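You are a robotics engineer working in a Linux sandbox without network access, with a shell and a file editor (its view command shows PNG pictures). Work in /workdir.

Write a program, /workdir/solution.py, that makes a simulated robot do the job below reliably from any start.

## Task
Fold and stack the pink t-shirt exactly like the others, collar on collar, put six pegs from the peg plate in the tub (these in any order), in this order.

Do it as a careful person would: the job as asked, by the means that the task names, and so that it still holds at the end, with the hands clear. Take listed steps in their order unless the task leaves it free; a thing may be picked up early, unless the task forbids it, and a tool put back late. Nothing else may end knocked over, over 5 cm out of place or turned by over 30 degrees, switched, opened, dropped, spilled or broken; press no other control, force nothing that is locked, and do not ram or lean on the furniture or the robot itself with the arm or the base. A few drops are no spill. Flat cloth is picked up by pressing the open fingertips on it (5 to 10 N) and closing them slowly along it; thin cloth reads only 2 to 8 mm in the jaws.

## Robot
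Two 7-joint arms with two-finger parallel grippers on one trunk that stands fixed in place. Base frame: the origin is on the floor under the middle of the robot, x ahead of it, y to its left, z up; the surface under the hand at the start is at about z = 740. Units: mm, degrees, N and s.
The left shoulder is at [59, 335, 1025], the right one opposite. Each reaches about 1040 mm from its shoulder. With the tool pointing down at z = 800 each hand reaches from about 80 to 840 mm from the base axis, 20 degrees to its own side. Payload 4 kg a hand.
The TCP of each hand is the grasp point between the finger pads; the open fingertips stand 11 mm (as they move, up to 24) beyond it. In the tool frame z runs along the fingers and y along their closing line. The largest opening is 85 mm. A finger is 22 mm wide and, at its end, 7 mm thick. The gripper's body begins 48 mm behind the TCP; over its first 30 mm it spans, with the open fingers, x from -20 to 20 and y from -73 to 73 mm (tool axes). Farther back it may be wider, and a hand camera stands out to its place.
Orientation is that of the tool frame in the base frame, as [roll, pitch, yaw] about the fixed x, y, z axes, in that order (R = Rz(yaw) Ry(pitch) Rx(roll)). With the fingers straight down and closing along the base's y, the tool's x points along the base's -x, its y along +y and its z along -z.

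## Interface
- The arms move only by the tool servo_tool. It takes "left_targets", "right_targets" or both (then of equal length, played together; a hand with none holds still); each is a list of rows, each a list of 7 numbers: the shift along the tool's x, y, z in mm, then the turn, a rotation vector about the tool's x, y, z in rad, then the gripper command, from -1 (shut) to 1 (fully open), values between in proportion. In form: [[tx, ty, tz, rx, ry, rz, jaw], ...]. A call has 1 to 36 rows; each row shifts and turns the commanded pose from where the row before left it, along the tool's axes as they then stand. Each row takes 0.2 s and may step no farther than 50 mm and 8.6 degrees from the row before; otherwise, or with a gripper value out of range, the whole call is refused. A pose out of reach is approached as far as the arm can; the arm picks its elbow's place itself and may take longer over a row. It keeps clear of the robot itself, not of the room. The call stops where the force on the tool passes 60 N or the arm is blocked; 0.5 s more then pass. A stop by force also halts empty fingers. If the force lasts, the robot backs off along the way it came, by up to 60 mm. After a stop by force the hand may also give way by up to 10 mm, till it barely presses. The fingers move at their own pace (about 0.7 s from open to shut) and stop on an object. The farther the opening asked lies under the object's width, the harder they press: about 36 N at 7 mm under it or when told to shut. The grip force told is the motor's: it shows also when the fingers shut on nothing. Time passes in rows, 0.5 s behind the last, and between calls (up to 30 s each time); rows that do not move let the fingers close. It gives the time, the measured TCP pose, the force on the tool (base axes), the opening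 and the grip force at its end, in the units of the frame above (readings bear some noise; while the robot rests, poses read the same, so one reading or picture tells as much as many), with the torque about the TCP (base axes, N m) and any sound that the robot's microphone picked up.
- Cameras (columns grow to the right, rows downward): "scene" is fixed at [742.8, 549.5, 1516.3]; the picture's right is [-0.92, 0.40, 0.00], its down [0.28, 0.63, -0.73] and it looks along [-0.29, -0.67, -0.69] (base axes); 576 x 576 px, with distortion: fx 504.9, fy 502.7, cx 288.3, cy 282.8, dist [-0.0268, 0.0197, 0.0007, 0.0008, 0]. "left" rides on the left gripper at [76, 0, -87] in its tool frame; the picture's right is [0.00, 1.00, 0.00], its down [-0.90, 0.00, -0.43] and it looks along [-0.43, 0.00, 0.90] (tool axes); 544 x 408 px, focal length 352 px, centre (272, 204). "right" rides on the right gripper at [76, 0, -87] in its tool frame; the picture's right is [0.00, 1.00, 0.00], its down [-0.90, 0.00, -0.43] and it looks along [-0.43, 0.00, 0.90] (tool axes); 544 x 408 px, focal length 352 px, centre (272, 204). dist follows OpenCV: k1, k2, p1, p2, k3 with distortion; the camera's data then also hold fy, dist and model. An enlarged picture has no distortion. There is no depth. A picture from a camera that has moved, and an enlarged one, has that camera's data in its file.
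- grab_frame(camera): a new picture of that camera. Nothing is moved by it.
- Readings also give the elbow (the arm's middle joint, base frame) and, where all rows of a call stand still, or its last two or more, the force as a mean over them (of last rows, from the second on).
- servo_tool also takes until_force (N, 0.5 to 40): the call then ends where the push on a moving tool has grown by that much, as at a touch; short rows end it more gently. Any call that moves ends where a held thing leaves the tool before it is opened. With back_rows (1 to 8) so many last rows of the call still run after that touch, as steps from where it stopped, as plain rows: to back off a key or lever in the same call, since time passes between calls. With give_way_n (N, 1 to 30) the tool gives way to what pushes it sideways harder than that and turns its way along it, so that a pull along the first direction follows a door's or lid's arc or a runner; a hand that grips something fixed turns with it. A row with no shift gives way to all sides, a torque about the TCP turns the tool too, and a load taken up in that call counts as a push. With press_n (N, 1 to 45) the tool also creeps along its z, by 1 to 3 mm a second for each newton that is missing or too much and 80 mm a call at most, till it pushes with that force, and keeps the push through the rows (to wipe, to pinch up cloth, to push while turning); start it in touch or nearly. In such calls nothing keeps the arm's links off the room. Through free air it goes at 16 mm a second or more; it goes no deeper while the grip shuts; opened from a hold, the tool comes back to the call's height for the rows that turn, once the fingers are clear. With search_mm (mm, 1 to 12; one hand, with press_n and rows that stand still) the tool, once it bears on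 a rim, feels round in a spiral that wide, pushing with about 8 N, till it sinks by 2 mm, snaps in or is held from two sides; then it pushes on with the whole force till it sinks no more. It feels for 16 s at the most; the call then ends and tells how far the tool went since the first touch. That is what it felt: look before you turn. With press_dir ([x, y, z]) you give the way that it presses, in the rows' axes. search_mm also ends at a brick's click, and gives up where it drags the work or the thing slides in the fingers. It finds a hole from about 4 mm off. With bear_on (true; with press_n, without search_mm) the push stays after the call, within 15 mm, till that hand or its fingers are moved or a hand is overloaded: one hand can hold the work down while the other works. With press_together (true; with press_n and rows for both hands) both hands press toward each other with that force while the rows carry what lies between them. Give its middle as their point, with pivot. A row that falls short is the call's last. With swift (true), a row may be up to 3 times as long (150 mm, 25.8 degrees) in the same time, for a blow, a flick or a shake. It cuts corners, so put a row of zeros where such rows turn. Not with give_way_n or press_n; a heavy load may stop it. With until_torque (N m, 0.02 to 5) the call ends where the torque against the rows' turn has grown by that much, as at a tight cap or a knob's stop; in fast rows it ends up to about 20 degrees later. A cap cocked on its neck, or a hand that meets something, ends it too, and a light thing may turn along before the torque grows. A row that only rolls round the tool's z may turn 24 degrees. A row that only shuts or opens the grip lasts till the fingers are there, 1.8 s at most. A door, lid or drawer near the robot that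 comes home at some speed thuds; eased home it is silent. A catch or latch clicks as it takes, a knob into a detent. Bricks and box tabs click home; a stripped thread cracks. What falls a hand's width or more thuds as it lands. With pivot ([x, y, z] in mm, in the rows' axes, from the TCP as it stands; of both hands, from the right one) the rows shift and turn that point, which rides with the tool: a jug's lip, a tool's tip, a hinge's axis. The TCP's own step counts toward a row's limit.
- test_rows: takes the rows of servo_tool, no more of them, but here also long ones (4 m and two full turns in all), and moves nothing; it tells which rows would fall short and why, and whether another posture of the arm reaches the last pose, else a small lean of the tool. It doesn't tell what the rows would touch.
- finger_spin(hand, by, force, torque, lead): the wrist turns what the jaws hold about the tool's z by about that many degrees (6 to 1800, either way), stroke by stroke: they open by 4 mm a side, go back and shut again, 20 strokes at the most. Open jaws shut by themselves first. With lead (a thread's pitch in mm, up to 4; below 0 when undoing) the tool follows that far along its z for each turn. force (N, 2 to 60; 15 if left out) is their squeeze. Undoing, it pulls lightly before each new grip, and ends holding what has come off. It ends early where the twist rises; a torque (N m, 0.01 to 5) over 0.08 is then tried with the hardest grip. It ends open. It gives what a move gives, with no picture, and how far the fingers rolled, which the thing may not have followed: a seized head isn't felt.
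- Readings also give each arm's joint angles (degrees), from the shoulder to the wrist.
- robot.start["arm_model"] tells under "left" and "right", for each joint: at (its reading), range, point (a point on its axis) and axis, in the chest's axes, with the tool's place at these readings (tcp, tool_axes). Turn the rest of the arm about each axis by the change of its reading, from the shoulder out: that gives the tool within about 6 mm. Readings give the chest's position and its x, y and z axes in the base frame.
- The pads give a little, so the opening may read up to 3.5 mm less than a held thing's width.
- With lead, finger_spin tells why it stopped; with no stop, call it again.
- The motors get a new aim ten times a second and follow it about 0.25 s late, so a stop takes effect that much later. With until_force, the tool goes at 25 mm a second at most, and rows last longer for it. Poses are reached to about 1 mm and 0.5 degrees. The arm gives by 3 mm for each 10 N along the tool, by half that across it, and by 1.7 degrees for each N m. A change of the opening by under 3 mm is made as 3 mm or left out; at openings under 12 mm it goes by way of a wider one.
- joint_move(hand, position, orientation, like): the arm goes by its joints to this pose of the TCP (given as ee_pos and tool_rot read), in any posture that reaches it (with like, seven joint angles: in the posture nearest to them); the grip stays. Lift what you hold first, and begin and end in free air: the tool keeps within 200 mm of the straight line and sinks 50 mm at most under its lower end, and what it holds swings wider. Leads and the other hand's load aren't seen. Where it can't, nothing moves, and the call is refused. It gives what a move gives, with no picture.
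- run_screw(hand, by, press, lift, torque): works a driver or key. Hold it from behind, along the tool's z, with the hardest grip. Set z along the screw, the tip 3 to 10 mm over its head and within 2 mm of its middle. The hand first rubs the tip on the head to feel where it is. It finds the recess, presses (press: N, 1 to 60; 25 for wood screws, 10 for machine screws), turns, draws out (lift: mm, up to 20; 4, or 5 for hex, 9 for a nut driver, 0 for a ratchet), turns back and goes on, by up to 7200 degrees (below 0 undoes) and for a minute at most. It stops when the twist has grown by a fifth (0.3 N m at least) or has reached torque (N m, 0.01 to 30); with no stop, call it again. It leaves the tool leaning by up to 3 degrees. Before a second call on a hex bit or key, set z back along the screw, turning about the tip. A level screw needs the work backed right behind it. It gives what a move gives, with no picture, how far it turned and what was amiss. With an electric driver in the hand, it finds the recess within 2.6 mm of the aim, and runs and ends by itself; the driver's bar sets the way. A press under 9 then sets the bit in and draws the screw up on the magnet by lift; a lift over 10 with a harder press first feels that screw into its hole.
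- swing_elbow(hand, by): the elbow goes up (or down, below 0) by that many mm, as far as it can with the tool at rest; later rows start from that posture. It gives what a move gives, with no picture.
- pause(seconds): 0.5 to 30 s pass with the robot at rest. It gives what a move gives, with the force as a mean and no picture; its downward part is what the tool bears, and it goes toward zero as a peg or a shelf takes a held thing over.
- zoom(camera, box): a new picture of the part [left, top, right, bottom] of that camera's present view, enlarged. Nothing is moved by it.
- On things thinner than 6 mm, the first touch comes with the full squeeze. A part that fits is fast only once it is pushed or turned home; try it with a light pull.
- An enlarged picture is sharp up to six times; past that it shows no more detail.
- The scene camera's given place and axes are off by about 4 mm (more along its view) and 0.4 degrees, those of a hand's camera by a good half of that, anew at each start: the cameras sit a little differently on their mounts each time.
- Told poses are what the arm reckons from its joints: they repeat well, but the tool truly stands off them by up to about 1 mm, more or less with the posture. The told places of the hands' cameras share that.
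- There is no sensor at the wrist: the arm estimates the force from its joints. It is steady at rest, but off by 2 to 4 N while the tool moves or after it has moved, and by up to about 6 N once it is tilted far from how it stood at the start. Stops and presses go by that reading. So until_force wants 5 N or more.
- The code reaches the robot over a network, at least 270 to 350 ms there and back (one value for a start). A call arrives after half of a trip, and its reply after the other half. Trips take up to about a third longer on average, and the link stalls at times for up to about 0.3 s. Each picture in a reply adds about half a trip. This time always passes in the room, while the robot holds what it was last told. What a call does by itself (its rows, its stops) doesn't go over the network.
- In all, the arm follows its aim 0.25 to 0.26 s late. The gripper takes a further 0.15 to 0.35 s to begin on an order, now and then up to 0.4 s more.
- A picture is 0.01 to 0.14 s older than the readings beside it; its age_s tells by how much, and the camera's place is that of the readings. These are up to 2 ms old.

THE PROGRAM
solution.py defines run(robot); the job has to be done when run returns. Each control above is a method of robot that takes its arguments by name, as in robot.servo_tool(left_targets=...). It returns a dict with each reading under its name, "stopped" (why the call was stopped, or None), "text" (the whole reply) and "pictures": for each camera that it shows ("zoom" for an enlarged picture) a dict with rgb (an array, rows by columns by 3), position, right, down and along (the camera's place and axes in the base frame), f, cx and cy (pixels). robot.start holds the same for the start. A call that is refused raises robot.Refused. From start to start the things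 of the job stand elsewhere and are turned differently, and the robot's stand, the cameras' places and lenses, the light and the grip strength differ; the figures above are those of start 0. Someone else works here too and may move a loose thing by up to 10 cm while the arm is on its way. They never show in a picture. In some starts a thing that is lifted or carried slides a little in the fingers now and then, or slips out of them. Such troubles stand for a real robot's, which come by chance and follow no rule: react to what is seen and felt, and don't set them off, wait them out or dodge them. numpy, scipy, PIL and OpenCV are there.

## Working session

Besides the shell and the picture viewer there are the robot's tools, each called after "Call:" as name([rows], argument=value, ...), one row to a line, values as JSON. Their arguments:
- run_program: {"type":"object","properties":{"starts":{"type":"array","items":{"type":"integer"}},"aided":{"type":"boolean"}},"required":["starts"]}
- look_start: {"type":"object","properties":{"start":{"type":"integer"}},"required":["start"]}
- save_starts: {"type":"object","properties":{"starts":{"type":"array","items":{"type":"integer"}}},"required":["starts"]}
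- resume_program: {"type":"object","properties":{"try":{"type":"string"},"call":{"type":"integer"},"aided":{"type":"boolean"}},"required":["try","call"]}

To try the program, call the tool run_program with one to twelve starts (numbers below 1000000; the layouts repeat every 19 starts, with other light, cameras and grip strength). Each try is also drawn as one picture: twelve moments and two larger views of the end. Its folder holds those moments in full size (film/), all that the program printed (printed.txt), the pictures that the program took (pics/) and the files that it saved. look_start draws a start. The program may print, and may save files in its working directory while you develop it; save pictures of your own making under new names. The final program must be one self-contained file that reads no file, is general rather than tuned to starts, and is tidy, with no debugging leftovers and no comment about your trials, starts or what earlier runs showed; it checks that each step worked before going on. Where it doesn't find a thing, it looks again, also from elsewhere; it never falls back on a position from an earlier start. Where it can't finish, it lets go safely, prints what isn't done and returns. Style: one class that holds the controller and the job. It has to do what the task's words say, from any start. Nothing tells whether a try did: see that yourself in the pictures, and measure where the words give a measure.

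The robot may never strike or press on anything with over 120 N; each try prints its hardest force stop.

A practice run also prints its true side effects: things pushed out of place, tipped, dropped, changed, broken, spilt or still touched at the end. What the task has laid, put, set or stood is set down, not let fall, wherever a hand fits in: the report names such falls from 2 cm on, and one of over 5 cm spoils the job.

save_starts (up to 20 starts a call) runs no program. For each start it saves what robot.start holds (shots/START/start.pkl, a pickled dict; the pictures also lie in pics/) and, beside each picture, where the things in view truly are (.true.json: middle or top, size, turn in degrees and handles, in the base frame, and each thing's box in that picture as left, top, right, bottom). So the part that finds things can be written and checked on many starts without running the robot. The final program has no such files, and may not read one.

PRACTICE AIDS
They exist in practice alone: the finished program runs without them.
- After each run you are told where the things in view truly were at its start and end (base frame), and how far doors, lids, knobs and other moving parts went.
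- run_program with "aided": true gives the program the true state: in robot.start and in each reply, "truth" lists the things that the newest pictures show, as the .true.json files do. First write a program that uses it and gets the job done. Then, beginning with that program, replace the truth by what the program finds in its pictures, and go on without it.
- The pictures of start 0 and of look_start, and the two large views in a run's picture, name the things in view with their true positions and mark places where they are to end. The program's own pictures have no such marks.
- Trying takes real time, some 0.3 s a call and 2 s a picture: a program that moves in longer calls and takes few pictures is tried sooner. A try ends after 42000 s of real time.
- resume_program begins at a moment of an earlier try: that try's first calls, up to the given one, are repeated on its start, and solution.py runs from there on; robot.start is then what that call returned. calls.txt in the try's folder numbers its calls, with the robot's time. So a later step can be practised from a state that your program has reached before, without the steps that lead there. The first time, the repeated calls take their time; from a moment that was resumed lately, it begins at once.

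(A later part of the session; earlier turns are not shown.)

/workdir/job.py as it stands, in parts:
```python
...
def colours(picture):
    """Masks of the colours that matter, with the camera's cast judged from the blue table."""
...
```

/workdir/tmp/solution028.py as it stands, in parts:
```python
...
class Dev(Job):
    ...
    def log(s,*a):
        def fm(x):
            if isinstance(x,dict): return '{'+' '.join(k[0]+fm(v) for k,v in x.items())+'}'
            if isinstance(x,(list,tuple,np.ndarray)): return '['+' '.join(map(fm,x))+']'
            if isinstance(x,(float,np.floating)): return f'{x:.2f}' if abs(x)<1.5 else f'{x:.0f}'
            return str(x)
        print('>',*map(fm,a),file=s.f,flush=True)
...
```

```bash
cd /workdir && sed -n 330,622p src/d_job.py; cat src/e_pegs.py
```

```text
    def fold_sleeve(self, side, crease, reach):
        """`reach` tells how far out the sleeve's tip would lie if it were smoothed."""
        tip = local(self.frame, self.side_corner(side, 0, lambda v: v < 260)[0])
        self.pinch({self.folder: (place(self.frame, tip + (-13 * side, 4)), heading(self.frame, (-side, 0.1)), 0)}, slack=60)
        u, v = local(self.frame, self.tip(self.folder)[:2])
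        self.log("sleeve tip", tip, "held", u, v, "line", crease)
        self.carry_over(side, (side * (2 * crease - reach) + tip[0] - u, v - SLEEVE_PULL), 18 if side > 0 else 26, 0, 45)
        if max(self.edge(side, v) for v in range(60, 260, 25)) > crease + 45:
            raise Miss("a sleeve did not stay folded")

    def fold_sides(self):
        """Folds each side in, the hem first. The second crease makes up half of what the first is off."""
        crease = CREASE
        for side, climb in ((1, 0), (-1, 8)):
            reach = 0.3 * SLEEVE_REACH + 0.7 * max(self.edge(side, v) for v in range(60, 200, 25)) + climb
            self.retry(lambda: self.fold_hem_corner(side, crease), self.see_shirt)
            self.retry(lambda: self.fold_sleeve(side, crease, reach), self.see_shirt)
            if max(self.edge(side, v) for v in (370, 400, 420)) > crease + 25:
                self.retry(lambda: self.fold_hem_corner(side, crease), self.see_shirt)
            crease += np.clip(0.5 * (crease + 2 - np.mean([self.edge(side, v) for v in (80, 150, 220)])), -8, 8)

    def pinch_end(self, frame, turns, **options):
        """Takes the end of the shirt that a frame's v points to by its two corners. Gives the places held."""
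        outline = local(frame, self.ring)
        end = outline[outline[:, 1] > outline[:, 1].max() - 45, 0]
        leftward, grips = np.sign(unit(frame[2] - 90)[1]), {}
        for hand in HANDS:
            u = (end.max() + end.min()) / 2 + leftward * SIDE[hand] * max(np.ptp(end) / 2 - 24, 57)
            v = outline[np.abs(outline[:, 0] - np.clip(u, end.min(), end.max())) < 12, 1].max()
            grips[hand] = (place(frame, (u, v - 16)), frame[2] + 180, turns[hand])
        self.pinch(grips, slack=10, **options)
        return np.array([local(frame, self.tip(hand)[:2]) for hand in HANDS])

    def fold_in_half(self):
        """Brings the hem up to the collar with both hands, or as near to it as each can reach."""
        up = -unit(self.frame[2])
        held = self.pinch_end(self.frame, dict.fromkeys(HANDS, 0), bias=0.5)
        centre = np.mean([self.edge(1, v) - self.edge(-1, v) for v in (70, 100, 130)]) / 2 + HEM_DRIFT
        routes = {}
        for hand, (u, v) in zip(HANDS, held - (held[:, 0].mean() - centre, 0)):
            stop, lean = HEM_STOP + np.clip(SHIRT_LENGTH - 28 - v, -10, 30), self.aim[hand][4:6] + 25 * up
            for short in range(0, 50, 7):
                end = np.r_[place(self.frame, (u, stop + short)), TABLE + 24]
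                if norm(self.pose(hand, end, lean=lean)[4:6]) < 72:
                    break
            self.log("half", hand, u, v, stop, short)
            routes[hand] = self.arc(hand, end, 0, lean, 0.36, 8)
        self.move(routes, 35)
        self.let_go(dict.fromkeys(HANDS, up), 34, (13, 2))

    def see_packet(self):
        """The frame of the folded shirt (its middle, with v toward the fold) and its width and length."""
        self.see_shirt()
        centre, _, _, along = box(self.ring)
        packet = np.r_[centre, self.frame[2] + wrap(along - self.frame[2], 90)]
        size = np.ptp(local(packet, self.ring), axis=0)
        self.log("packet", packet, size, "in frame", local(self.frame, self.ring).min(0), local(self.frame, self.ring).max(0))
        if not (np.abs(size - (PILE_WIDTH + 8, PILE_LENGTH + 4)) < 38).all():
            raise Undone("the folded shirt has not the size of the others")
        return packet, size

    def fold(self):
        try:
            self.fold_sides()
            self.retry(self.fold_in_half, self.see_shirt)
        except Mishap as mishap:
            self.release()
            raise Undone(mishap) from mishap

    # ------------------------------------------------------------ stacking

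    def plan_tray(self, packet, size):
        """The tray's way to where both hands can lay the shirt on it: it slides, turns on the spot and slides on."""
        home = self.tray
        overhang = (self.cells[..., 0] > max(self.front - 110, 150)) & (self.cells[..., 0] < self.front + 20)
        free = self.table | overhang | (np.abs(local(home, self.cells)) < TRAY_HALF + 22).all(-1)
        room = clearance(ndimage.binary_closing(free, iterations=4) & (np.abs(local(packet, self.cells)) > size / 2).any(-1))
        spots = self.cells[::3, ::3][room[::3, ::3] > 90]
        spots = spots[local(packet, spots)[:, 0] < 120]
        parts = np.linspace(0, 1, 11)[1:, None, None]

        def crowding(frames):
            rims = place(frames[..., None, :], TRAY[::5])
            gap, jut = self.lookup(room, rims).min(-1), self.front - rims[..., 0].min(-1)
            return 4 * np.maximum(20 - gap, 0) + 0.7 * np.maximum(jut - 25, 0)

        def stretch(frames, hand, u):
            wrists = place(frames, (u, TRAY_HALF[1] + 60))
            reach, to_wall = norm(wrists - SHOULDER[hand][:2]), wrists[..., 1] - self.wall
            return np.maximum(285 - reach, 0) + 0.4 * np.maximum(reach - 700, 0) + 3 * np.maximum(90 - to_wall, 0)

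        options = []
        for yaw in (-190, -180, -170, -160):
            ends = np.c_[spots, np.full(len(spots), yaw)]
            cost = crowding(ends) + 0.02 * norm(spots - home[:2]) + 0.4 * abs(yaw + 175)
            for hand, (v, most) in product(HANDS, ((148, 970), (-92, 920))):
                tips = place(ends, (SIDE[hand] * 66, v))
                reach = norm(tips - SHOULDER[hand][:2])
                cost += sum(weight * np.maximum(reach - most - over, 0) for over, weight in ((-120, 0.15), (0, 1), (25, 10)))
                cost += 0.5 * np.maximum(240 - tips[:, 0], 0)
            for hand, u in product(HANDS, (-78, 78)):
                whole = [0, 0, 360 * (hand == "left")]
                total = cost + stretch(ends, hand, u)
                way = [home, np.c_[spots, np.full(len(spots), home[2])], ends + whole, ends[np.argmin(total)] + whole]
                legs = [(a + parts * (b - a), norm((b - a)[:, :2])) for a, b in zip(way, way[1:])]
                detour = sum((crowding(frames) + stretch(frames, hand, u)).max(0) + 0.02 * length for frames, length in legs)
                best = np.argmin(detour)
                options.append((total.min() + detour[best], [way[1][best], way[2][best], way[3]]))
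        self.log("tray plans", sorted(option[0] for option in options)[:3])
        return min(options, key=lambda option: option[0])[1]

    @staticmethod
    def rim_poses(trays, grip, gap, inside):
        """Poses astride the rim at the tray's collar end, the inner finger so far inside it."""
        u, twist, *lean = grip
        height = max(0.5 - (gap + 7) * np.sin(np.radians(lean[1])), 3) + max(11 * np.sin(np.radians(abs(lean[0]))), 1.5)
        points = np.c_[place(trays, (u, TRAY_HALF[1] - inside)), np.full(len(trays), TABLE + height)]
        inner = (0, -np.sin(np.radians(twist)) * gap / 2, finger_length(gap))
        return poses_at(points, trays[:, 2] + twist, place(trays * [0, 0, 1], lean), gap, [inner])

    def tray_grip(self, way):
        """The tray's frames along a way, and the hand and the grip that take it along with the least effort."""
        trays = [self.tray]
        for goal in way:
            change = goal - trays[-1]
            trays.extend(np.linspace(trays[-1], goal, 2 + int(max(norm(change[:2]) / 40, abs(change[2]) / 7)))[1:])
        trays = np.array(trays)

        def effort(hand, *grip):
            poses = self.rim_poses(trays, grip, 4, 4)
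            twist = np.abs(poses[:, 3] - [outward(hand, pose) for pose in poses]).max()
            wall = np.maximum(self.wall + 75 - (poses[:, 1] - WRIST_TO_TCP * tool_axes(poses)[:, 1, 2]), 0)
            u, _, sideways, inward = grip
            over_pile = max(inward - 4 + np.sign(u) * sideways / 3, 0) if inward > 4 else 0
            return (3 * (strain(hand, poses) + wall).max() + 0.5 * abs(sideways) + 2 * (inward + 12) + 20 * over_pile
                    + 0.1 * twist + 5 * max(twist - 135, 0))

        grips = product(HANDS, (-78, 78), (-270, -90, 90, 270), range(-48, 49, 12), (-12, -4, 4, 8, 12))
        cost, hand, *grip = min((effort(*grip), *grip) for grip in grips)
        return cost, trays, hand, grip

    def move_tray(self, way, look):
        """Takes the tray through the frames of `way`: in one grip if a hand can, else in a new one for each leg."""
        for leg in [way] if self.tray_grip(way)[0] < 70 else [[goal] for goal in way]:
            for near in (8, 22, 26, 30, 40):
                misses = [norm((goal - self.tray) * (1, 1, 2)) for goal in leg]
                if misses[-1] < near:
                    break
                try:
                    self.slide_tray(leg[np.argmin(misses):])
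                except Mishap:
                    self.release()
                look()
            else:
                raise Mishap("the tray would not move")

    def slide_tray(self, way):
        """Takes the tray by its rim and slides it through the frames of `way`."""
        _, trays, hand, grip = self.tray_grip(way)
        self.log("tray", trays[0], *way, "grip", hand, grip)
        astride, held = self.rim_poses(trays[:1], grip, 26, 12)[0], self.rim_poses(trays, grip, 4, 4)
        held[:, 6] = 0
        self.alone(hand, self.raised(hand, astride, 160), astride)
        self.move({hand: [self.raised(hand, astride, 75), shifted(astride, (0, 0, 20))]})
        if not self.move({hand: astride}, 8, until_force=10) and self.aim[hand][2] > astride[2] + 3:
            self.move({hand: self.raised(hand, astride, 120)})
            raise Miss("the fingers did not get round the tray's rim")
        self.move({hand: [(astride + held[0]) / 2, held[0], held[0], held[0]]})
        self.confirm_grip([hand])
        try:
            self.move({hand: list(held[1:])}, 25, resumes=0)
        finally:  # if the rim slips out on the way, the tray stays about where the hand stopped
            self.follow_tray(trays[np.argmin(norm(held[:, :4] - self.aim[hand][:4]))])
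        astride = self.rim_poses(trays[-1:], grip, 20, 8)[0]
        self.move({hand: [astride, astride, (shifted(astride, (0, 0, 25)), 15), self.raised(hand, astride, 110)]})

    def follow_tray(self, tray):
        self.pile = np.r_[place(tray, local(self.tray, self.pile[:2])), self.pile[2] + tray[2] - self.tray[2]]
        self.tray = tray

    def transfer(self, packet, size):
        """Lifts the folded shirt by its fold and draws it over the collar end of the pile, which turns it face up."""
        turn = wrap(self.pile[2] - packet[2])
        twists = {hand: turn - outward(hand, self.pile) + outward(hand, packet) for hand in HANDS}
        self.tip_room = np.minimum(self.tip_room, (np.abs(local(self.tray, self.cells)) - TRAY_HALF).max(-1) + 6)
        held = self.pinch_end(packet, twists, opening=46, bias=0, centred=True)
        outline, line = local(packet, self.ring), held[:, 1].mean()
        shoulders = outline[outline[:, 1] < 0, 0]
        offsets = dict(zip(HANDS, held - ((shoulders.min() + shoulders.max()) / 4, line)))
        pinched = dict(self.aim)
        start = np.r_[place(packet, (0, line)), packet[2]]
        end = np.r_[place(self.pile, (0, FOLD_GAIN + size[1] / 2 - line - (PILE_LENGTH + size[1]) / 4)), packet[2] + turn]
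        self.log("transfer", held, "turn", turn)

        def holding(hand, frame, z, trail):
            """The pose at a station: the frame between the hands, its height, and how far the fingers trail.

            The hand that grips nearer to the fold stands higher while the shirt hangs, and farther on once it lies."""
            u, nearer = offsets[hand]
            ahead, above = nearer * unit(90 - 90 * trail / STACK_LAY[-1][2])
            lean = place(frame * [0, 0, 1], local(start * [0, 0, 1], pinched[hand][4:6]) + (0, trail))
            az = pinched[hand][3] + frame[2] - start[2]
            pose = self.pose(hand, np.r_[place(frame, (u, -ahead)), z + above], az, 0, lean, shun=[90 * SIDE[hand]])
            return shifted(pose, (0, 0, 11 * abs(tool_axes(pose)[2, 0])))

        def carry(stations):
            return {hand: [holding(hand, *station) for station in stations] for hand in HANDS}

        def along(frame, v):
            return np.r_[place(frame, (0, v)), frame[2]]

        lift = [(along(start, -25), TABLE + 80, 0), (along(start, -90), TABLE + 230, 0)]
        across = np.linspace(along(start, -60), along(end, STACK_LAY[0][0]), 7)
        self.move(carry(lift), 40)
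        if len(self.holders()) < 2:
            raise Undone("the folded shirt slipped out of a hand")
        self.move(carry([(frame, PILE_TOP + 245, 0) for frame in across]), 40)
        self.move(carry([(along(end, v), PILE_TOP + height, trail) for v, height, trail in STACK_LAY]), 30)
        self.log("laid", {hand: self.aim[hand][3:6] for hand in HANDS})
        self.leave_stack()

    def leave_stack(self):
        self.let_go({hand: unit(heading(self.pile, (0.3 * SIDE[hand], -1))) for hand in HANDS}, 24, (8, 22))

    def draw_onto_pile(self):
        """If the shirt came to lie short of the pile's far edge, draws it there by its fold."""
        far = self.pile + (0, 0, 180)
        if self.ring is None or not 20 < PILE_LENGTH / 2 - local(far, self.ring)[:, 1].max() < 120:
            return
        held = self.pinch_end(far, dict.fromkeys(HANDS, 0), opening=46, bias=0, level=PILE_TOP)
        self.log("draw", held)
        routes = {}
        for hand, u in zip(HANDS, held[:, 0] - held[:, 0].mean()):
            end = np.r_[place(far, (u, PILE_LENGTH / 2 - 16 - FOLD_GAIN)), PILE_TOP + 20]
            routes[hand] = self.arc(hand, end, 0, self.aim[hand][4:6] + 25 * unit(self.pile[2]), 0.4, 4)
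        self.move(routes, 20)
        self.leave_stack()
        self.see_stack()

    def see_stack(self):
        """Looks at the tray once the pink shirt should be on it."""
        for distance in (440, 620):
            point = np.r_[self.pile[:2], PILE_TOP]
            picture = self.view(self.best_hand(point), point, distance)
            self.ring = find_pink(picture, PILE_TOP + 18)
            for centre in [self.tray[:2]] + ([] if self.ring is None else [middle(self.ring)]):
                tray = find_tray(picture, np.r_[centre, self.tray[2]])
                if tray is not None:
                    self.log("tray moved", tray - self.tray)
                    return self.follow_tray(tray)

    def check_stack(self):
        if self.ring is None:
            raise Mishap("the shirt is not on the pile")
        outline = local(self.pile, self.ring)
        beyond = np.array([-outline.min(0), outline.max(0)]) - (PILE_WIDTH / 2, PILE_LENGTH / 2)
        self.log("stacked", self.pile, beyond, "fill", area(self.ring) / np.prod(box(self.ring)[1:3]))
        if np.abs(beyond).max() > 25:
            print(f"Not done: squaring the pink shirt on the pile (an edge is {np.abs(beyond).max():.0f} mm off)")

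    def stack(self):
        """The pile stands out of one hand's reach and faces away, so its tray is fetched and put back afterwards."""
        self.see_pile()
        home, tip_room, way = self.tray, self.tip_room, self.plan_tray(*self.see_packet())
        try:
            self.move_tray(way, self.see_pile)
            self.retry(lambda: self.transfer(*self.see_packet()), self.see_pile)
            self.see_stack()
            self.retry(self.draw_onto_pile, self.see_stack)
        except Mishap:
            self.release()
            self.see_stack()
            raise
        finally:
            self.tip_room = tip_room
            self.move_tray([way[1], way[0], home] if abs(self.tray[2] - home[2]) > 30 else [home], self.see_stack)
        self.check_stack()

    def do_shirt(self):
        self.survey()
        self.retry(self.draw_out_heap, self.views.clear)
        self.see_shirt()
        self.lay_anew(self.spread, NEAR_CORNERS)
        for rounds_left in (2, 1, 0):
            try:
                self.flatten()
                self.fold()
                return self.stack()
            except Undone:
                if not rounds_left:
                    raise
                self.see_shirt()

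    # ------------------------------------------------------------ pegs

    def see_tub(self):
        for _ in range(3):
            point = np.r_[self.search(find_tub, "the tub"), TUB_RIM]
            guess = find_tub(self.view(self.best_hand(point), point, 520))
            if guess is not None:
                return guess
            self.views.clear()
        raise Mishap("the tub was not found")

    def loose_pegs(self, picture, tub):
        return [peg for peg in find_pegs(picture) if TUB_RADIUS + 8 < norm(peg[:2] - tub) < 520]

    def peg_pose(self, hand, peg, height, opening):
        out = outward(hand, peg)
        az = out + wrap(peg[2] - out, 180)
        return self.pose(hand, np.r_[peg[:2], PEG_FOOT + height], az, opening, shun=(az - 90, az + 90))

    def check_peg(self, hand):
        if self.now[hand + "_opening"] < PEG_HELD:
            raise Miss("the peg is not in the fingers")

    def take_peg(self, hand, peg, tub):
        """Hovers over the peg till it lies still under the fingers, then grips it across its middle."""
        for _ in range(4):
            hover = self.peg_pose(hand, peg, 125, 31)
            self.move({hand: [shifted(self.aim[hand], (0, 0, max(0, hover[2] - self.aim[hand][2]))), hover]})
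            seen = self.loose_pegs(self.picture(hand), tub)
            if not seen:
                raise Miss("a peg is not where it was")
            nearest = min(seen, key=lambda other: norm(other[:2] - peg[:2]))
            peg, off = nearest, norm(nearest[:2] - peg[:2])
            if off < 14:
                break
        grip = self.peg_pose(hand, peg, 4, 31)
        self.log("peg", peg, off)
        self.move({hand: shifted(grip, (0, 0, 26))})
        if not self.move({hand: grip}, 12, until_force=10) and self.tip(hand)[2] > PEG_FOOT + 10:
            self.move({hand: shifted(grip, (0, 0, 120))})
            raise Miss("the fingers landed on something beside a peg")
        self.move({hand: shifted(self.aim[hand], opening=PEG_GRIP)})
        self.move({hand: shifted(self.aim[hand], (0, 0, 125))}, 35)
        self.check_peg(hand)
        return peg

    def put_peg(self, hand, peg, tub, count):
        """Lowers the held peg into the tub, where pegs lie in crossed layers of two. Gives the tub's place."""
        layer, side = divmod(min(count, PEGS - 1), 2)
        width, tilt = self.now[hand + "_opening"], self.aim[hand][4:6] @ unit(self.aim[hand][3])
        az = outward(hand, tub) + (35 if layer % 2 else -35)
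        height = 80
        for _ in range(6):
            self.move({hand: self.pose(hand, np.r_[tub, TUB_RIM + height], az, lean=tilt * unit(az))})
            self.check_peg(hand)
            seen = find_tub(self.picture(hand))
            if seen is not None and height == 80 and norm(seen - tub) < 20:
                break
            tub, height = (tub, min(height + 150, 380)) if seen is None else (seen, 80)
        else:
            self.move({hand: self.peg_pose(hand, peg, 125, PEG_GRIP)})
            raise Mishap("the tub was not found")
        tub = seen
        spot = tub + (20 * side - 10) * unit(az + 90)
        height = max(TUB_FLOOR + layer * PEG_HEIGHT + 5, TUB_RIM - 58)
        down = self.pose(hand, np.r_[spot, height], az, lean=tilt * unit(az))
        self.log("tub", tub, "layer", layer)
        self.move({hand: [shifted(down, (0, 0, TUB_RIM + 20 - height)), shifted(down, (0, 0, 28))]}, 35)
        self.move({hand: down}, 10, until_force=6)
        opened = shifted(self.aim[hand], opening=width + 7)
        self.move({hand: [opened, opened, (shifted(opened, (0, 0, 25)), 12), shifted(opened, (0, 0, 130))]})
        return tub

    def see_pegs(self, row, tub):
        """The hand for the pegs at a place, and the pegs that it sees there, in the order of their row."""
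        hand = self.best_hand(np.r_[row, PEG_FOOT], np.r_[tub, TUB_FLOOR])
        pegs = self.loose_pegs(self.view(hand, np.r_[row, PEG_FOOT], 520), tub)
        self.log("pegs", len(pegs), hand)
        return hand, sorted(pegs, key=lambda peg: peg[:2] @ unit(pegs[0][2] + 90))

    def do_pegs(self):
        """Goes on till six pegs are put in and none is seen lying outside the tub."""
        tub, row, count = self.see_tub(), None, 0
        for _ in range(PEGS + 4):
            if row is None:
                row = self.search(lambda picture: self.loose_pegs(picture, tub) or None, f"peg number {count + 1}")[0][:2]
            hand, pegs = self.see_pegs(row, tub)
            pegs = [peg for peg in pegs if count < PEGS or norm(peg[:2] - row) < 200]
            if not pegs and count >= PEGS:
                return
            row = np.mean(pegs, 0)[:2] if pegs else None
            self.views.clear()
            with suppress(Miss):
                for peg in pegs:
                    tub = self.put_peg(hand, self.take_peg(hand, peg, tub), tub, count)
                    count += 1
        raise Mishap("some still lie outside the tub")

    # ------------------------------------------------------------ the job

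    def run(self):
        """Takes the steps in their order, and stops at one that cannot be finished."""
        steps = {"folding and stacking the pink shirt": self.do_shirt, "putting the pegs in the tub": self.do_pegs}
        for name in list(steps):
            try:
                steps[name]()
            except Exception as mishap:
                self.release()
                print(f"Not done: {', '.join(steps)} ({mishap})")
                return
            del steps[name]


def run(robot):
    Job(robot).run()
```

```bash
cd /workdir && cat tmp/clear.py; echo ------; cat tmp/ringv.py; echo -----; cat tmp/ed.py; ls; ls tries 2>/dev/null | tail -40; nproc
```

```text
# clearance of logged pinches from the tub's rim
import sys; sys.path.insert(0,'/workdir'); sys.path.insert(0,'/workdir/tmp')
from flat import *
import re
P=lambda d:{k:(np.array(v) if isinstance(v,list) else v) for k,v in d['pic'].items()}
def hull(opening):
    zs=np.arange(-78,25,4.); w=np.interp(zs,[-78,-48,-22,22],[opening/8+63,opening/8+63,opening/2+30,opening/2+8]); d=np.interp(zs,[-78,-48,-22,22],[20,20,14,11])
    return np.array([(x*b,y*a,z) for z,a,b in zip(zs,w,d) for x in(-1,0,1) for y in np.linspace(-1,1,11)]+[(x,y,-80) for x in(-38,60,100) for y in(-30,0,30)])
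def clear(pose,tub):
    p=carried(pose[None],hull(pose[6]))[0]; p=p[p[:,2]<TUB_RIM+3]
    return (norm(p[:,:2]-tub)-TUB_RADIUS).min(initial=999)
if __name__=='__main__':
  out=[]; Z=[]
  for r in sorted(glob.glob('runs/02[058]_start*')+glob.glob('runs/039_start*')+glob.glob('runs/04*_start*')):
    if not os.path.exists(r+'/log.txt'): continue
    L=open(r+'/log.txt').read().split('\n'); tub=None; tubs=[]
    for i,l in enumerate(L):
        m=re.search(r'PIC (p\S+)',l)
        if m and 'peg' not in l and os.path.exists(f'{r}/{m[1]}.pkl'):
            d=pickle.load(open(f'{r}/{m[1]}.pkl','rb'))
            if 'see_shirt' in d['stage'] or 'survey' in d['stage']:
                t=find_tub(P(d))
                if 'see_shirt' in d['stage']: tubs.append(t)
                tub=tub if t is None else t
        if l.startswith('> touch') and tub is not None and i+2<len(L):
            for h,az,lx,ly in re.findall(r'([lr])\[(\S+) (\S+) (\S+?)\]',l):
                a=re.search(r'\|%s (\S+) (\S+) (\S+) F (\S+) (\S+) (\S+) o(\S+)'%h,L[i+1]); b=re.search(r'\|%s (\S+) (\S+) (\S+) F (\S+) (\S+) (\S+) o(\S+)'%h,L[i+2])
                if not(a and b) or 'pinch' not in L[i+2] or 'draw_' in L[i+2]: continue
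                pose=np.array([float(a[1]),float(a[2]),float(a[3])-85,float(az),float(lx),float(ly),float(a[7])])
                st=re.search(r'se (\S+)',L[i+1])[1]
                out.append((round(clear(pose,tub)),r[5:].replace('start',''),st,h,pose[3:6].round().tolist(),round(float(b[3])-float(a[3])+63),b[6]))
    seen=np.array([t for t in tubs if t is not None])
    if len(seen): Z.append((round(norm(seen[-1]-seen[0])),r[5:],len(seen),len(tubs)))
    else: Z.append((-1,r[5:],0,len(tubs)))
  out.sort(); print(len(out)); [print(o) for o in out[:32]]
  print('held back'); [print(o) for o in sorted(out,key=lambda o:-o[5])[:10]]
  print('tub moved',sorted(Z)[::-1][:14]); print('unseen',[z for z in Z if z[2]<z[3]])
------
import sys; sys.path.insert(0,'/workdir'); sys.path.insert(0,'/workdir/tmp')
from flat import *
T=[]; n=320
for k in sys.argv[2:]:
    d=pickle.load(open(glob.glob(f'runs/{sys.argv[1]}/p{int(k):02d}_*.pkl')[0],'rb')); p={k:(np.array(v) if isinstance(v,list) else v) for k,v in d['pic'].items()}
    im=ortho(p,d['plan'],n=n,half=330,cv=230); ring=find_pink(p,TABLE+6); fr,m=fit_shirt(ring)
    for x in ring[::3]: cv2.circle(im,px(d['plan'],x,n,330,230),0,(0,0,0),1)
    for x in place(fr,SHIRT): cv2.circle(im,px(d['plan'],x,n,330,230),1,(0,200,0),-1)
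    cv2.putText(im,f'p{k} {m.mean():.0f}',(2,14),0,.5,(255,0,0),1); T.append(im)
while len(T)%4: T.append(T[0]*0)
cv2.imwrite('tmp/v.png',np.vstack([np.hstack(T[i:i+4]) for i in range(0,len(T),4)]))
-----
def sub(f,a,b,n=1):
    s=open(f).read(); assert s.count(a)>=1,(f,a)
    if n==1: assert s.count(a)==1,(f,a,s.count(a))
    open(f,'w').write(s.replace(a,b))
def between(f,a,b,new):
    s=open(f).read(); i=s.index(a); j=s.index(b,i) if b else len(s); open(f,'w').write(s[:i]+new+s[j:])
A,B,C,D,E=[f'/workdir/src/{x}.py' for x in ('a_head','b_see','c_arm','d_job','e_pegs')]
__pycache__
build.sh
core.py
dev.py
devjob.py
devlib.py
exp1.py
exp2.py
fake.py
final.py
job.py
mk.py
mm.py
mont.py
om.py
pics
runs
see.py
shots
solution.py
src
start0
strip.py
tmp
vis.py
2
```

```bash
cd /workdir && cat tmp/flat.py | head -60; ls runs | tr '\n' ' ' | fold -w 200 | tail -20; ls runs/041_start401 | head -80 | tr '\n' ' '; ls shots | wc -l
```

```text
# ortho views of the flatten stages with the pinch places
import sys; sys.path.insert(0,'/workdir'); sys.path.insert(0,'/workdir/tmp')
from replay import *
import os
N=int(os.environ.get('N',300))
def ortho(p,frame,n=N,half=330,cv=200):
    g=np.stack(np.meshgrid(np.linspace(half,-half,n),np.linspace(cv-half,cv+half,n)),-1)
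    pts=place(frame,g)
    return np.dstack([sample(p,p['rgb'][...,c],pts,TABLE+6) for c in (2,1,0)]).astype(np.uint8).copy()
def px(frame,xy,n=N,half=330,cv=200):
    u,v=local(frame,xy[:2]); return int((half-u)/(2*half)*n),int((v-cv+half)/(2*half)*n)
class F(Rep):
    def __init__(s,r): Rep.__init__(s,r); s.st=[]
    def view_patch(s,o=85):
        s.pic=Rep.view_patch(s,o); return s.pic
    def see_shirt(s):
        Rep.see_shirt(s); s.st.append([s.pic,s.ring,[]])
    def pinch(s,grips,**k):
        Rep.pinch(s,grips,**k); s.st[-1][2]+=[(g[0],s.tip(h)) for h,g in grips.items()]
if __name__=='__main__':
    tiles=[]; data={}
    for st,r in runs(sys.argv[1],sys.argv[3:]):
        j=F(r)
        try: j.survey(); j.flatten()
        except (Stop,Mishap) as e: pass
        data[st]=(j.plan,j.st)
        print(st,int(st)%19,j.plan.round(),[np.round(l[2:],1).tolist() for l in j.L if l[0]=='fit'])
        for k in map(int,sys.argv[2].split(',')):
            p,ring,pin=j.st[min(k,len(j.st)-1)]
            im=ortho(p,j.plan)
            for a,b in pin:
                cv2.circle(im,px(j.plan,a),3,(0,255,0),1); cv2.circle(im,px(j.plan,b),2,(0,0,0),-1)
            cv2.putText(im,f'{st} L{int(st)%19} s{k}',(2,14),0,.5,(0,255,255),1); tiles.append(im)
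    pickle.dump(data,open(f'tmp/flat_{sys.argv[1]}.pkl','wb'))
    per=int(os.environ.get('PER',6))
    while len(tiles)%per: tiles.append(tiles[0]*0)
    cv2.imwrite('tmp/v.png',np.vstack([np.hstack(tiles[i:i+per]) for i in range(0,len(tiles),per)]))
002_start0 003_start0 004_start0 005_start0 005_start1 005_start12 005_start13 005_start17 005_start2 006_start0 006_start19 006_start38 006_start57 007_start0 007_start19 007_start38 007_start57 007_
start76 007_start95 008_start0 008_start11 008_start114 008_start133 008_start152 008_start171 008_start19 008_start38 008_start57 008_start6 008_start76 008_start95 009_start0 009_start1 009_start10 
009_start11 009_start2 009_start3 009_start4 009_start5 009_start6 009_start7 009_start8 009_start9 010_start12 010_start13 010_start14 010_start15 010_start16 010_start17 010_start18 011_start0 011_s
tart10 011_start11 011_start2 011_start4 011_start6 012_start13 012_start17 013_start0 013_start1 013_start10 013_start11 013_start15 013_start16 013_start2 013_start3 013_start4 013_start5 013_start6
 013_start8 014_start0 014_start17 014_start18 015_start0 015_start1 015_start10 015_start17 015_start4 015_start5 015_start7 015_start9 016_start0 016_start1 016_start10 016_start15 016_start16 016_s
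tart17 016_start18 016_start2 016_start3 016_start4 016_start5 016_start8 017_start190 017_start191 017_start192 017_start193 017_start194 017_start195 017_start198 017_start199 017_start200 017_start
204 017_start205 017_start207 018_start195 019_start209 019_start210 019_start211 019_start212 019_start213 019_start214 019_start215 019_start217 019_start219 019_start220 019_start224 019_start226 0
20_start228 020_start229 020_start230 020_start232 020_start233 020_start234 020_start235 020_start238 020_start239 020_start243 020_start253 020_start258 021_start243 022_start243 023_start243 024_st
art243 025_start266 025_start268 025_start272 025_start276 025_start277 025_start281 025_start289 025_start291 025_start293 025_start296 025_start297 025_start302 026_start272 027_start272 028_start30
5 028_start307 028_start309 028_start310 028_start311 028_start313 028_start315 028_start316 028_start321 028_start322 028_start329 028_start334 029_start1 030_start1 031_start342 031_start343 031_sta
rt344 031_start346 031_start348 031_start350 031_start352 031_start353 031_start355 031_start356 031_start357 031_start358 032_start356 033_start356 034_start356 035_start361 035_start362 035_start364
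 035_start366 035_start367 035_start368 035_start370 035_start372 035_start373 035_start375 035_start378 035_start379 036_start123457 036_start382 036_start384 036_start388 036_start390 036_start393 0
36_start395 036_start396 036_start500003 036_start777781 037_start123457 038_start14774 038_start1717 038_start19016 038_start228022 038_start380225 038_start4768 038_start503513 038_start58904 038_st
art633337 038_start779071 038_start893006 038_start97851 039_start400 039_start401 039_start402 039_start403 039_start404 039_start405 039_start409 039_start410 039_start415 039_start424 039_start429 
039_start893006 040_start893006 041_start401 041_start402 041_start406 041_start407 041_start408 041_start409 041_start411 041_start412 041_start413 041_start414 041_start429 041_start448 calls.txt film film.png log.txt p00_survey.pkl p01_survey.pkl p02_survey.pkl p03_survey.pkl p04_survey.pkl p05_draw_out_heap.pkl p06_see_shirt.pkl p07_lay_anew.pkl p08_lay_anew.pkl p09_lay_anew.pkl p10_lay_anew.pkl p11_lay_anew.pkl p12_lay_anew.pkl p13_lay_anew.pkl p14_lay_anew.pkl p15_lay_anew.pkl p16_lay_anew.pkl p17_lay_anew.pkl p18_lay_anew.pkl p19_lay_anew.pkl p20_dev.pkl p21_lay_anew.pkl p22_lay_anew.pkl p23_lay_anew.pkl p24_lay_anew.pkl p25_lay_anew.pkl p26_lay_anew.pkl p27_lay_anew.pkl p28_dev.pkl p29_lay_anew.pkl p30_lay_anew.pkl p31_lay_anew.pkl p32_lay_anew.pkl p33_lay_anew.pkl p34_lay_anew.pkl p35_lay_anew.pkl pics printed.txt solution.py 19
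```

```bash
cd /workdir && cat > tmp/sat1.py <<'EOF'
import sys; sys.path.insert(0,'/workdir'); sys.path.insert(0,'/workdir/tmp')
from flat import *
P=lambda d:{k:(np.array(v) if isinstance(v,list) else v) for k,v in d['pic'].items()}
T=[]
for k in (7,12,16,24):
    d=pickle.load(open(glob.glob(f'runs/041_start401/p{k:02d}_*.pkl')[0],'rb')); p=P(d)
    m=colours(p)['pink']; im=p['rgb'][...,::-1].copy(); im2=im.copy(); im2[m]=(0,160,0)
    T.append(np.vstack([im,im2]))
    rgb=p['rgb'].astype(float); r,g,b=np.moveaxis(np.log(rgb+4),-1,0)
    sel=(rgb[...,0]>200)&(r-g>0.05)&(b-g>-0.02)
    print(k,sel.sum(),'missed',(sel&~m).sum(),np.percentile(rgb[sel&~m],[5,25,50,75,95],axis=0).tolist(),'hit',np.percentile(rgb[m],[5,50,95],axis=0).tolist())
    w=r-b; pu=r+b-2*g; print('  table',np.median(rgb[w<-0.25],0),np.median(pu[w<-0.25]), 'missed purple',np.percentile(pu[sel&~m],[5,50,95]).round(2),'r-g',np.percentile((r-g)[sel&~m],[5,50,95]).round(2),'b-g',np.percentile((b-g)[sel&~m],[5,50,95]).round(2))
cv2.imwrite('tmp/v.png',cv2.resize(np.hstack(T),None,fx=.8,fy=.8,interpolation=cv2.INTER_AREA))
EOF
python3 tmp/sat1.py
```

```text
7 10312 missed 4664 [[236.0, 192.0, 202.0], [254.0, 200.0, 210.0], [255.0, 206.0, 216.0], [255.0, 214.0, 224.0], [255.0, 221.0, 231.0]] hit [[123.0, 74.0, 76.0], [253.0, 171.0, 178.0], [255.0, 195.0, 205.0]]
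  table [134. 153. 178.] 0.022393123239190516 missed purple [0.17 0.25 0.3 ] r-g [0.13 0.2  0.25] b-g [0.04 0.05 0.06]
12 27695 missed 11502 [[250.0, 193.0, 202.0], [254.0, 197.0, 206.0], [255.0, 200.0, 209.0], [255.0, 203.0, 212.0], [255.0, 209.0, 218.0]] hit [[154.0, 89.0, 94.0], [254.0, 181.0, 190.0], [255.0, 195.0, 204.0]]
  table [130. 149. 174.] 0.024275598405845145 missed purple [0.23 0.28 0.31] r-g [0.19 0.24 0.26] b-g [0.03 0.04 0.05]
16 31621 missed 21101 [[251.0, 195.0, 203.0], [254.0, 203.0, 212.0], [255.0, 210.0, 220.0], [255.0, 216.0, 227.0], [255.0, 227.0, 237.0]] hit [[135.0, 77.0, 82.0], [252.0, 172.0, 179.0], [255.0, 194.0, 203.0]]
  table [143. 164. 192.] 0.022368300806869357 missed purple [0.16 0.23 0.3 ] r-g [0.11 0.19 0.25] b-g [0.03 0.04 0.06]
24 27002 missed 14287 [[250.0, 193.0, 202.0], [254.0, 197.0, 206.0], [255.0, 201.0, 210.0], [255.0, 205.0, 214.0], [255.0, 212.0, 222.0]] hit [[145.0, 84.0, 87.0], [254.0, 183.0, 191.0], [255.0, 194.0, 204.0]]
  table [132. 152. 178.] 0.02608754287984283 missed purple [0.22 0.28 0.31] r-g [0.18 0.23 0.26] b-g [0.04 0.04 0.06]
```

View /workdir/tmp/v.png

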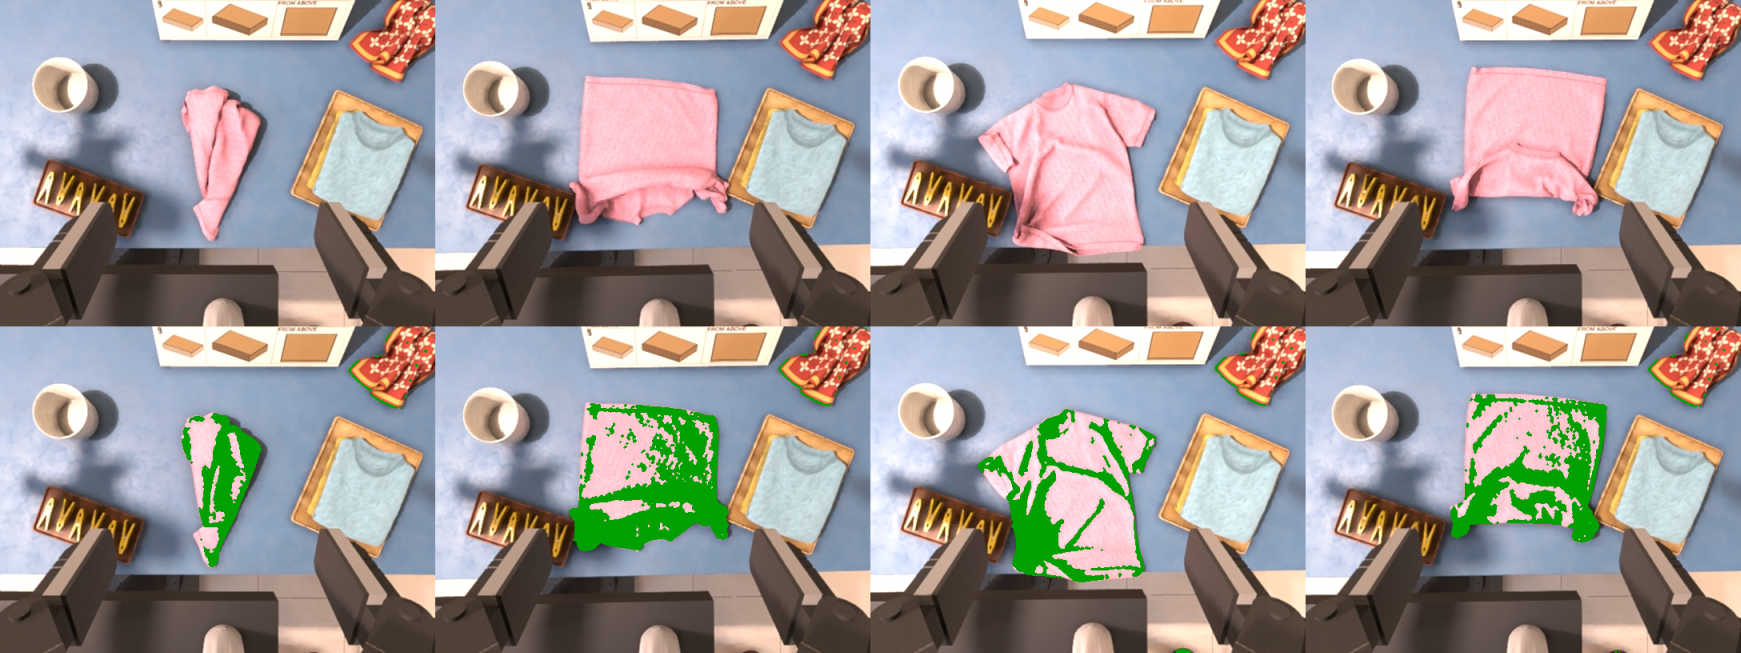

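```bash
cd /workdir && cat > tmp/allpics.py <<'EOF'
import sys,glob,os,pickle,json,re
import numpy as np, cv2
sys.path.insert(0,'/workdir')
def P(d): return {k:(np.array(v) if isinstance(v,list) else v) for k,v in d['pic'].items()}
def pkls(pats=('runs/02[058]_start*','runs/039_start*','runs/04[01]_start*')):
    for pat in pats:
        for r in sorted(glob.glob(pat)):
            for f in sorted(glob.glob(r+'/p*.pkl')):
                yield r[5:],f
EOF
ls runs/038_start4768/pics | head -12; ls runs/038_start4768/pics | wc -l; cat runs/038_start4768/pics/$(ls runs/038_start4768/pics | grep json | head -4 | tail -1); for r in 017 019 020 025 028 031 035 036 038 039 041; do echo $r $(ls runs/${r}_start*/p*.pkl 2>/dev/null | wc -l) $(ls runs/${r}_start*/pics/*.png 2>/dev/null | wc -l); done; ls runs/028_start305/*.pkl | sed 's/.*\///' | tr '\n' ' '; df -h /workdir | tail -1
```

```text
000_left.json
000_left.png
000_right.json
000_right.png
000_scene.json
000_scene.png
005_left.json
005_left.png
006_right.json
006_right.png
011_right.json
011_right.png
74
{"position": [487.1, 399.9, 1424.8], "right": [-0.0006, -1.0, 0.0008], "down": [-0.979, 0.0004, -0.2037], "along": [0.2037, -0.0008, -0.979], "f": 352.1, "cx": 272.0, "cy": 204.0, "age_s": 0.023}017 298 0
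019 354 0
020 456 0
025 464 0
028 447 0
031 0 0
035 0 0
036 0 0
038 0 435
039 187 223
041 329 365
p00_survey.pkl p01_survey.pkl p02_survey.pkl p03_survey.pkl p04_survey.pkl p05_survey.pkl p06_draw_out_heap.pkl p07_see_shirt.pkl p08_see_shirt.pkl p09_see_shirt.pkl p10_fold_hem_corner.pkl p11_fold_sleeve.pkl p12_fold_hem_corner.pkl p13_fold_sleeve.pkl p14_do_pegs.pkl p15_do_pegs.pkl p16_do_pegs.pkl p17_do_pegs.pkl p18_do_pegs.pkl p19_do_pegs.pkl p20_do_pegs.pkl p21_do_pegs.pkl p22_do_pegs.pkl p23_do_pegs.pkl p24_do_pegs.pkl p25_do_pegs.pkl p26_do_pegs.pkl p27_do_pegs.pkl p28_do_pegs.pkl p29_dev.pkl /dev/vda        252G  5.7G   76G   8% /
```

```bash
cd /workdir && cat > tmp/sat2.py <<'EOF'
import sys; sys.path.insert(0,'/workdir/tmp')
from allpics import *
from job import *
rows={}
for r,f in pkls(('runs/01[79]_start*','runs/02[058]_start*','runs/039_start*','runs/04[01]_start*')):
    d=pickle.load(open(f,'rb'))
    if not any(s in d['stage'] for s in('see_shirt','fold_','lay_anew')): continue
    p=P(d); m=colours(p); rgb=p['rgb'].astype(float); pk=ndimage.binary_erosion(m['pink'],iterations=2)
    if pk.sum()<500: continue
    lr,lg,lb=np.moveaxis(np.log(rgb+4),-1,0)
    rows.setdefault(r,[]).append(np.r_[np.median(rgb[m['table']],0),np.median(rgb[pk],0),(rgb[...,0][pk]>250).mean(),np.median((lr-lg)[pk]),np.median((lb-lg)[pk]),np.percentile(rgb.mean(-1),50),rgb.mean()])
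out=sorted([(np.max([v[1] for v in vs]),r,np.median(vs,0),np.max([v[6] for v in vs]),np.min([v[1] for v in vs])) for r,vs in rows.items()],key=lambda o:-o[0])
for g,r,v,mx,mn in out[:14]+out[-6:]: print(r,int(r.split('start')[1])%19,'table',v[:3].round(),'g %d..%d'%(mn,g),'pink',v[3:6].round(),'clip %.2f max %.2f'%(v[6],mx),'r-g %.2f b-g %.2f'%(v[7],v[8]),'med %.0f mean %.0f'%(v[9],v[10]))
V=np.array([o[2] for o in out]); print(len(out),'b-g range',np.percentile(V[:,8],[0,5,50,95,100]).round(2),'r-g',np.percentile(V[:,7],[0,5,50,95,100]).round(2))
EOF
time python3 tmp/sat2.py
```

```text
041_start429 11 table [142. 174. 200.] g 166..191 pink [254. 182. 194.] clip 0.78 max 0.90 r-g 0.33 b-g 0.06 med 172 mean 161
039_start429 11 table [149. 180. 208.] g 164..188 pink [254. 183. 193.] clip 0.77 max 0.88 r-g 0.32 b-g 0.05 med 177 mean 165
041_start401 2 table [144. 162. 188.] g 149..176 pink [254. 170. 178.] clip 0.70 max 0.84 r-g 0.39 b-g 0.04 med 163 mean 153
039_start401 2 table [147. 166. 192.] g 161..170 pink [253. 166. 172.] clip 0.60 max 0.78 r-g 0.42 b-g 0.04 med 165 mean 155
017_start193 3 table [130. 151. 177.] g 140..165 pink [247. 157. 168.] clip 0.38 max 0.70 r-g 0.44 b-g 0.07 med 148 mean 140
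017_start195 5 table [118. 148. 176.] g 135..164 pink [233. 159. 174.] clip 0.03 max 0.47 r-g 0.37 b-g 0.09 med 141 mean 135
041_start448 11 table [120. 145. 166.] g 131..157 pink [230. 146. 152.] clip 0.17 max 0.53 r-g 0.44 b-g 0.04 med 135 mean 131
039_start403 4 table [118. 149. 180.] g 129..155 pink [201. 132. 144.] clip 0.03 max 0.24 r-g 0.41 b-g 0.09 med 139 mean 134
017_start200 10 table [115. 146. 177.] g 134..153 pink [225. 151. 169.] clip 0.02 max 0.24 r-g 0.39 b-g 0.11 med 134 mean 128
019_start217 8 table [112. 141. 174.] g 124..150 pink [229. 150. 168.] clip 0.06 max 0.57 r-g 0.41 b-g 0.11 med 138 mean 132
025_start272 6 table [112. 139. 161.] g 123..150 pink [216. 140. 149.] clip 0.01 max 0.09 r-g 0.41 b-g 0.06 med 134 mean 127
028_start322 18 table [104. 133. 173.] g 126..150 pink [223. 150. 176.] clip 0.00 max 0.17 r-g 0.38 b-g 0.16 med 138 mean 132
039_start400 1 table [106. 128. 146.] g 123..150 pink [227. 148. 154.] clip 0.01 max 0.56 r-g 0.42 b-g 0.04 med 129 mean 122
039_start404 5 table [104. 125. 151.] g 114..150 pink [229. 147. 160.] clip 0.04 max 0.39 r-g 0.44 b-g 0.09 med 123 mean 123
025_start277 11 table [ 84. 104. 126.] g 90..114 pink [174. 112. 124.] clip 0.00 max 0.00 r-g 0.43 b-g 0.09 med 106 mean 100
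025_start281 15 table [ 84. 104. 130.] g 100..113 pink [185. 118. 134.] clip 0.00 max 0.00 r-g 0.43 b-g 0.12 med 110 mean 107
041_start413 14 table [ 79. 105. 132.] g 100..109 pink [184. 124. 140.] clip 0.00 max 0.00 r-g 0.38 b-g 0.11 med 106 mean 105
039_start410 11 table [ 80.  98. 114.] g 93..103 pink [168. 104. 110.] clip 0.00 max 0.00 r-g 0.46 b-g 0.05 med 98 mean 93
025_start297 12 table [ 79.  97. 120.] g 87..100 pink [172. 108. 119.] clip 0.00 max 0.00 r-g 0.45 b-g 0.09 med 94 mean 92
041_start408 9 table [ 69.  88. 106.] g 85..94 pink [164. 107. 114.] clip 0.00 max 0.00 r-g 0.42 b-g 0.07 med 88 mean 88
85 b-g range [0.01 0.03 0.09 0.15 0.17] r-g [0.31 0.33 0.41 0.45 0.49]
real	0m43.333s
user	0m36.697s
sys	0m1.807s
```

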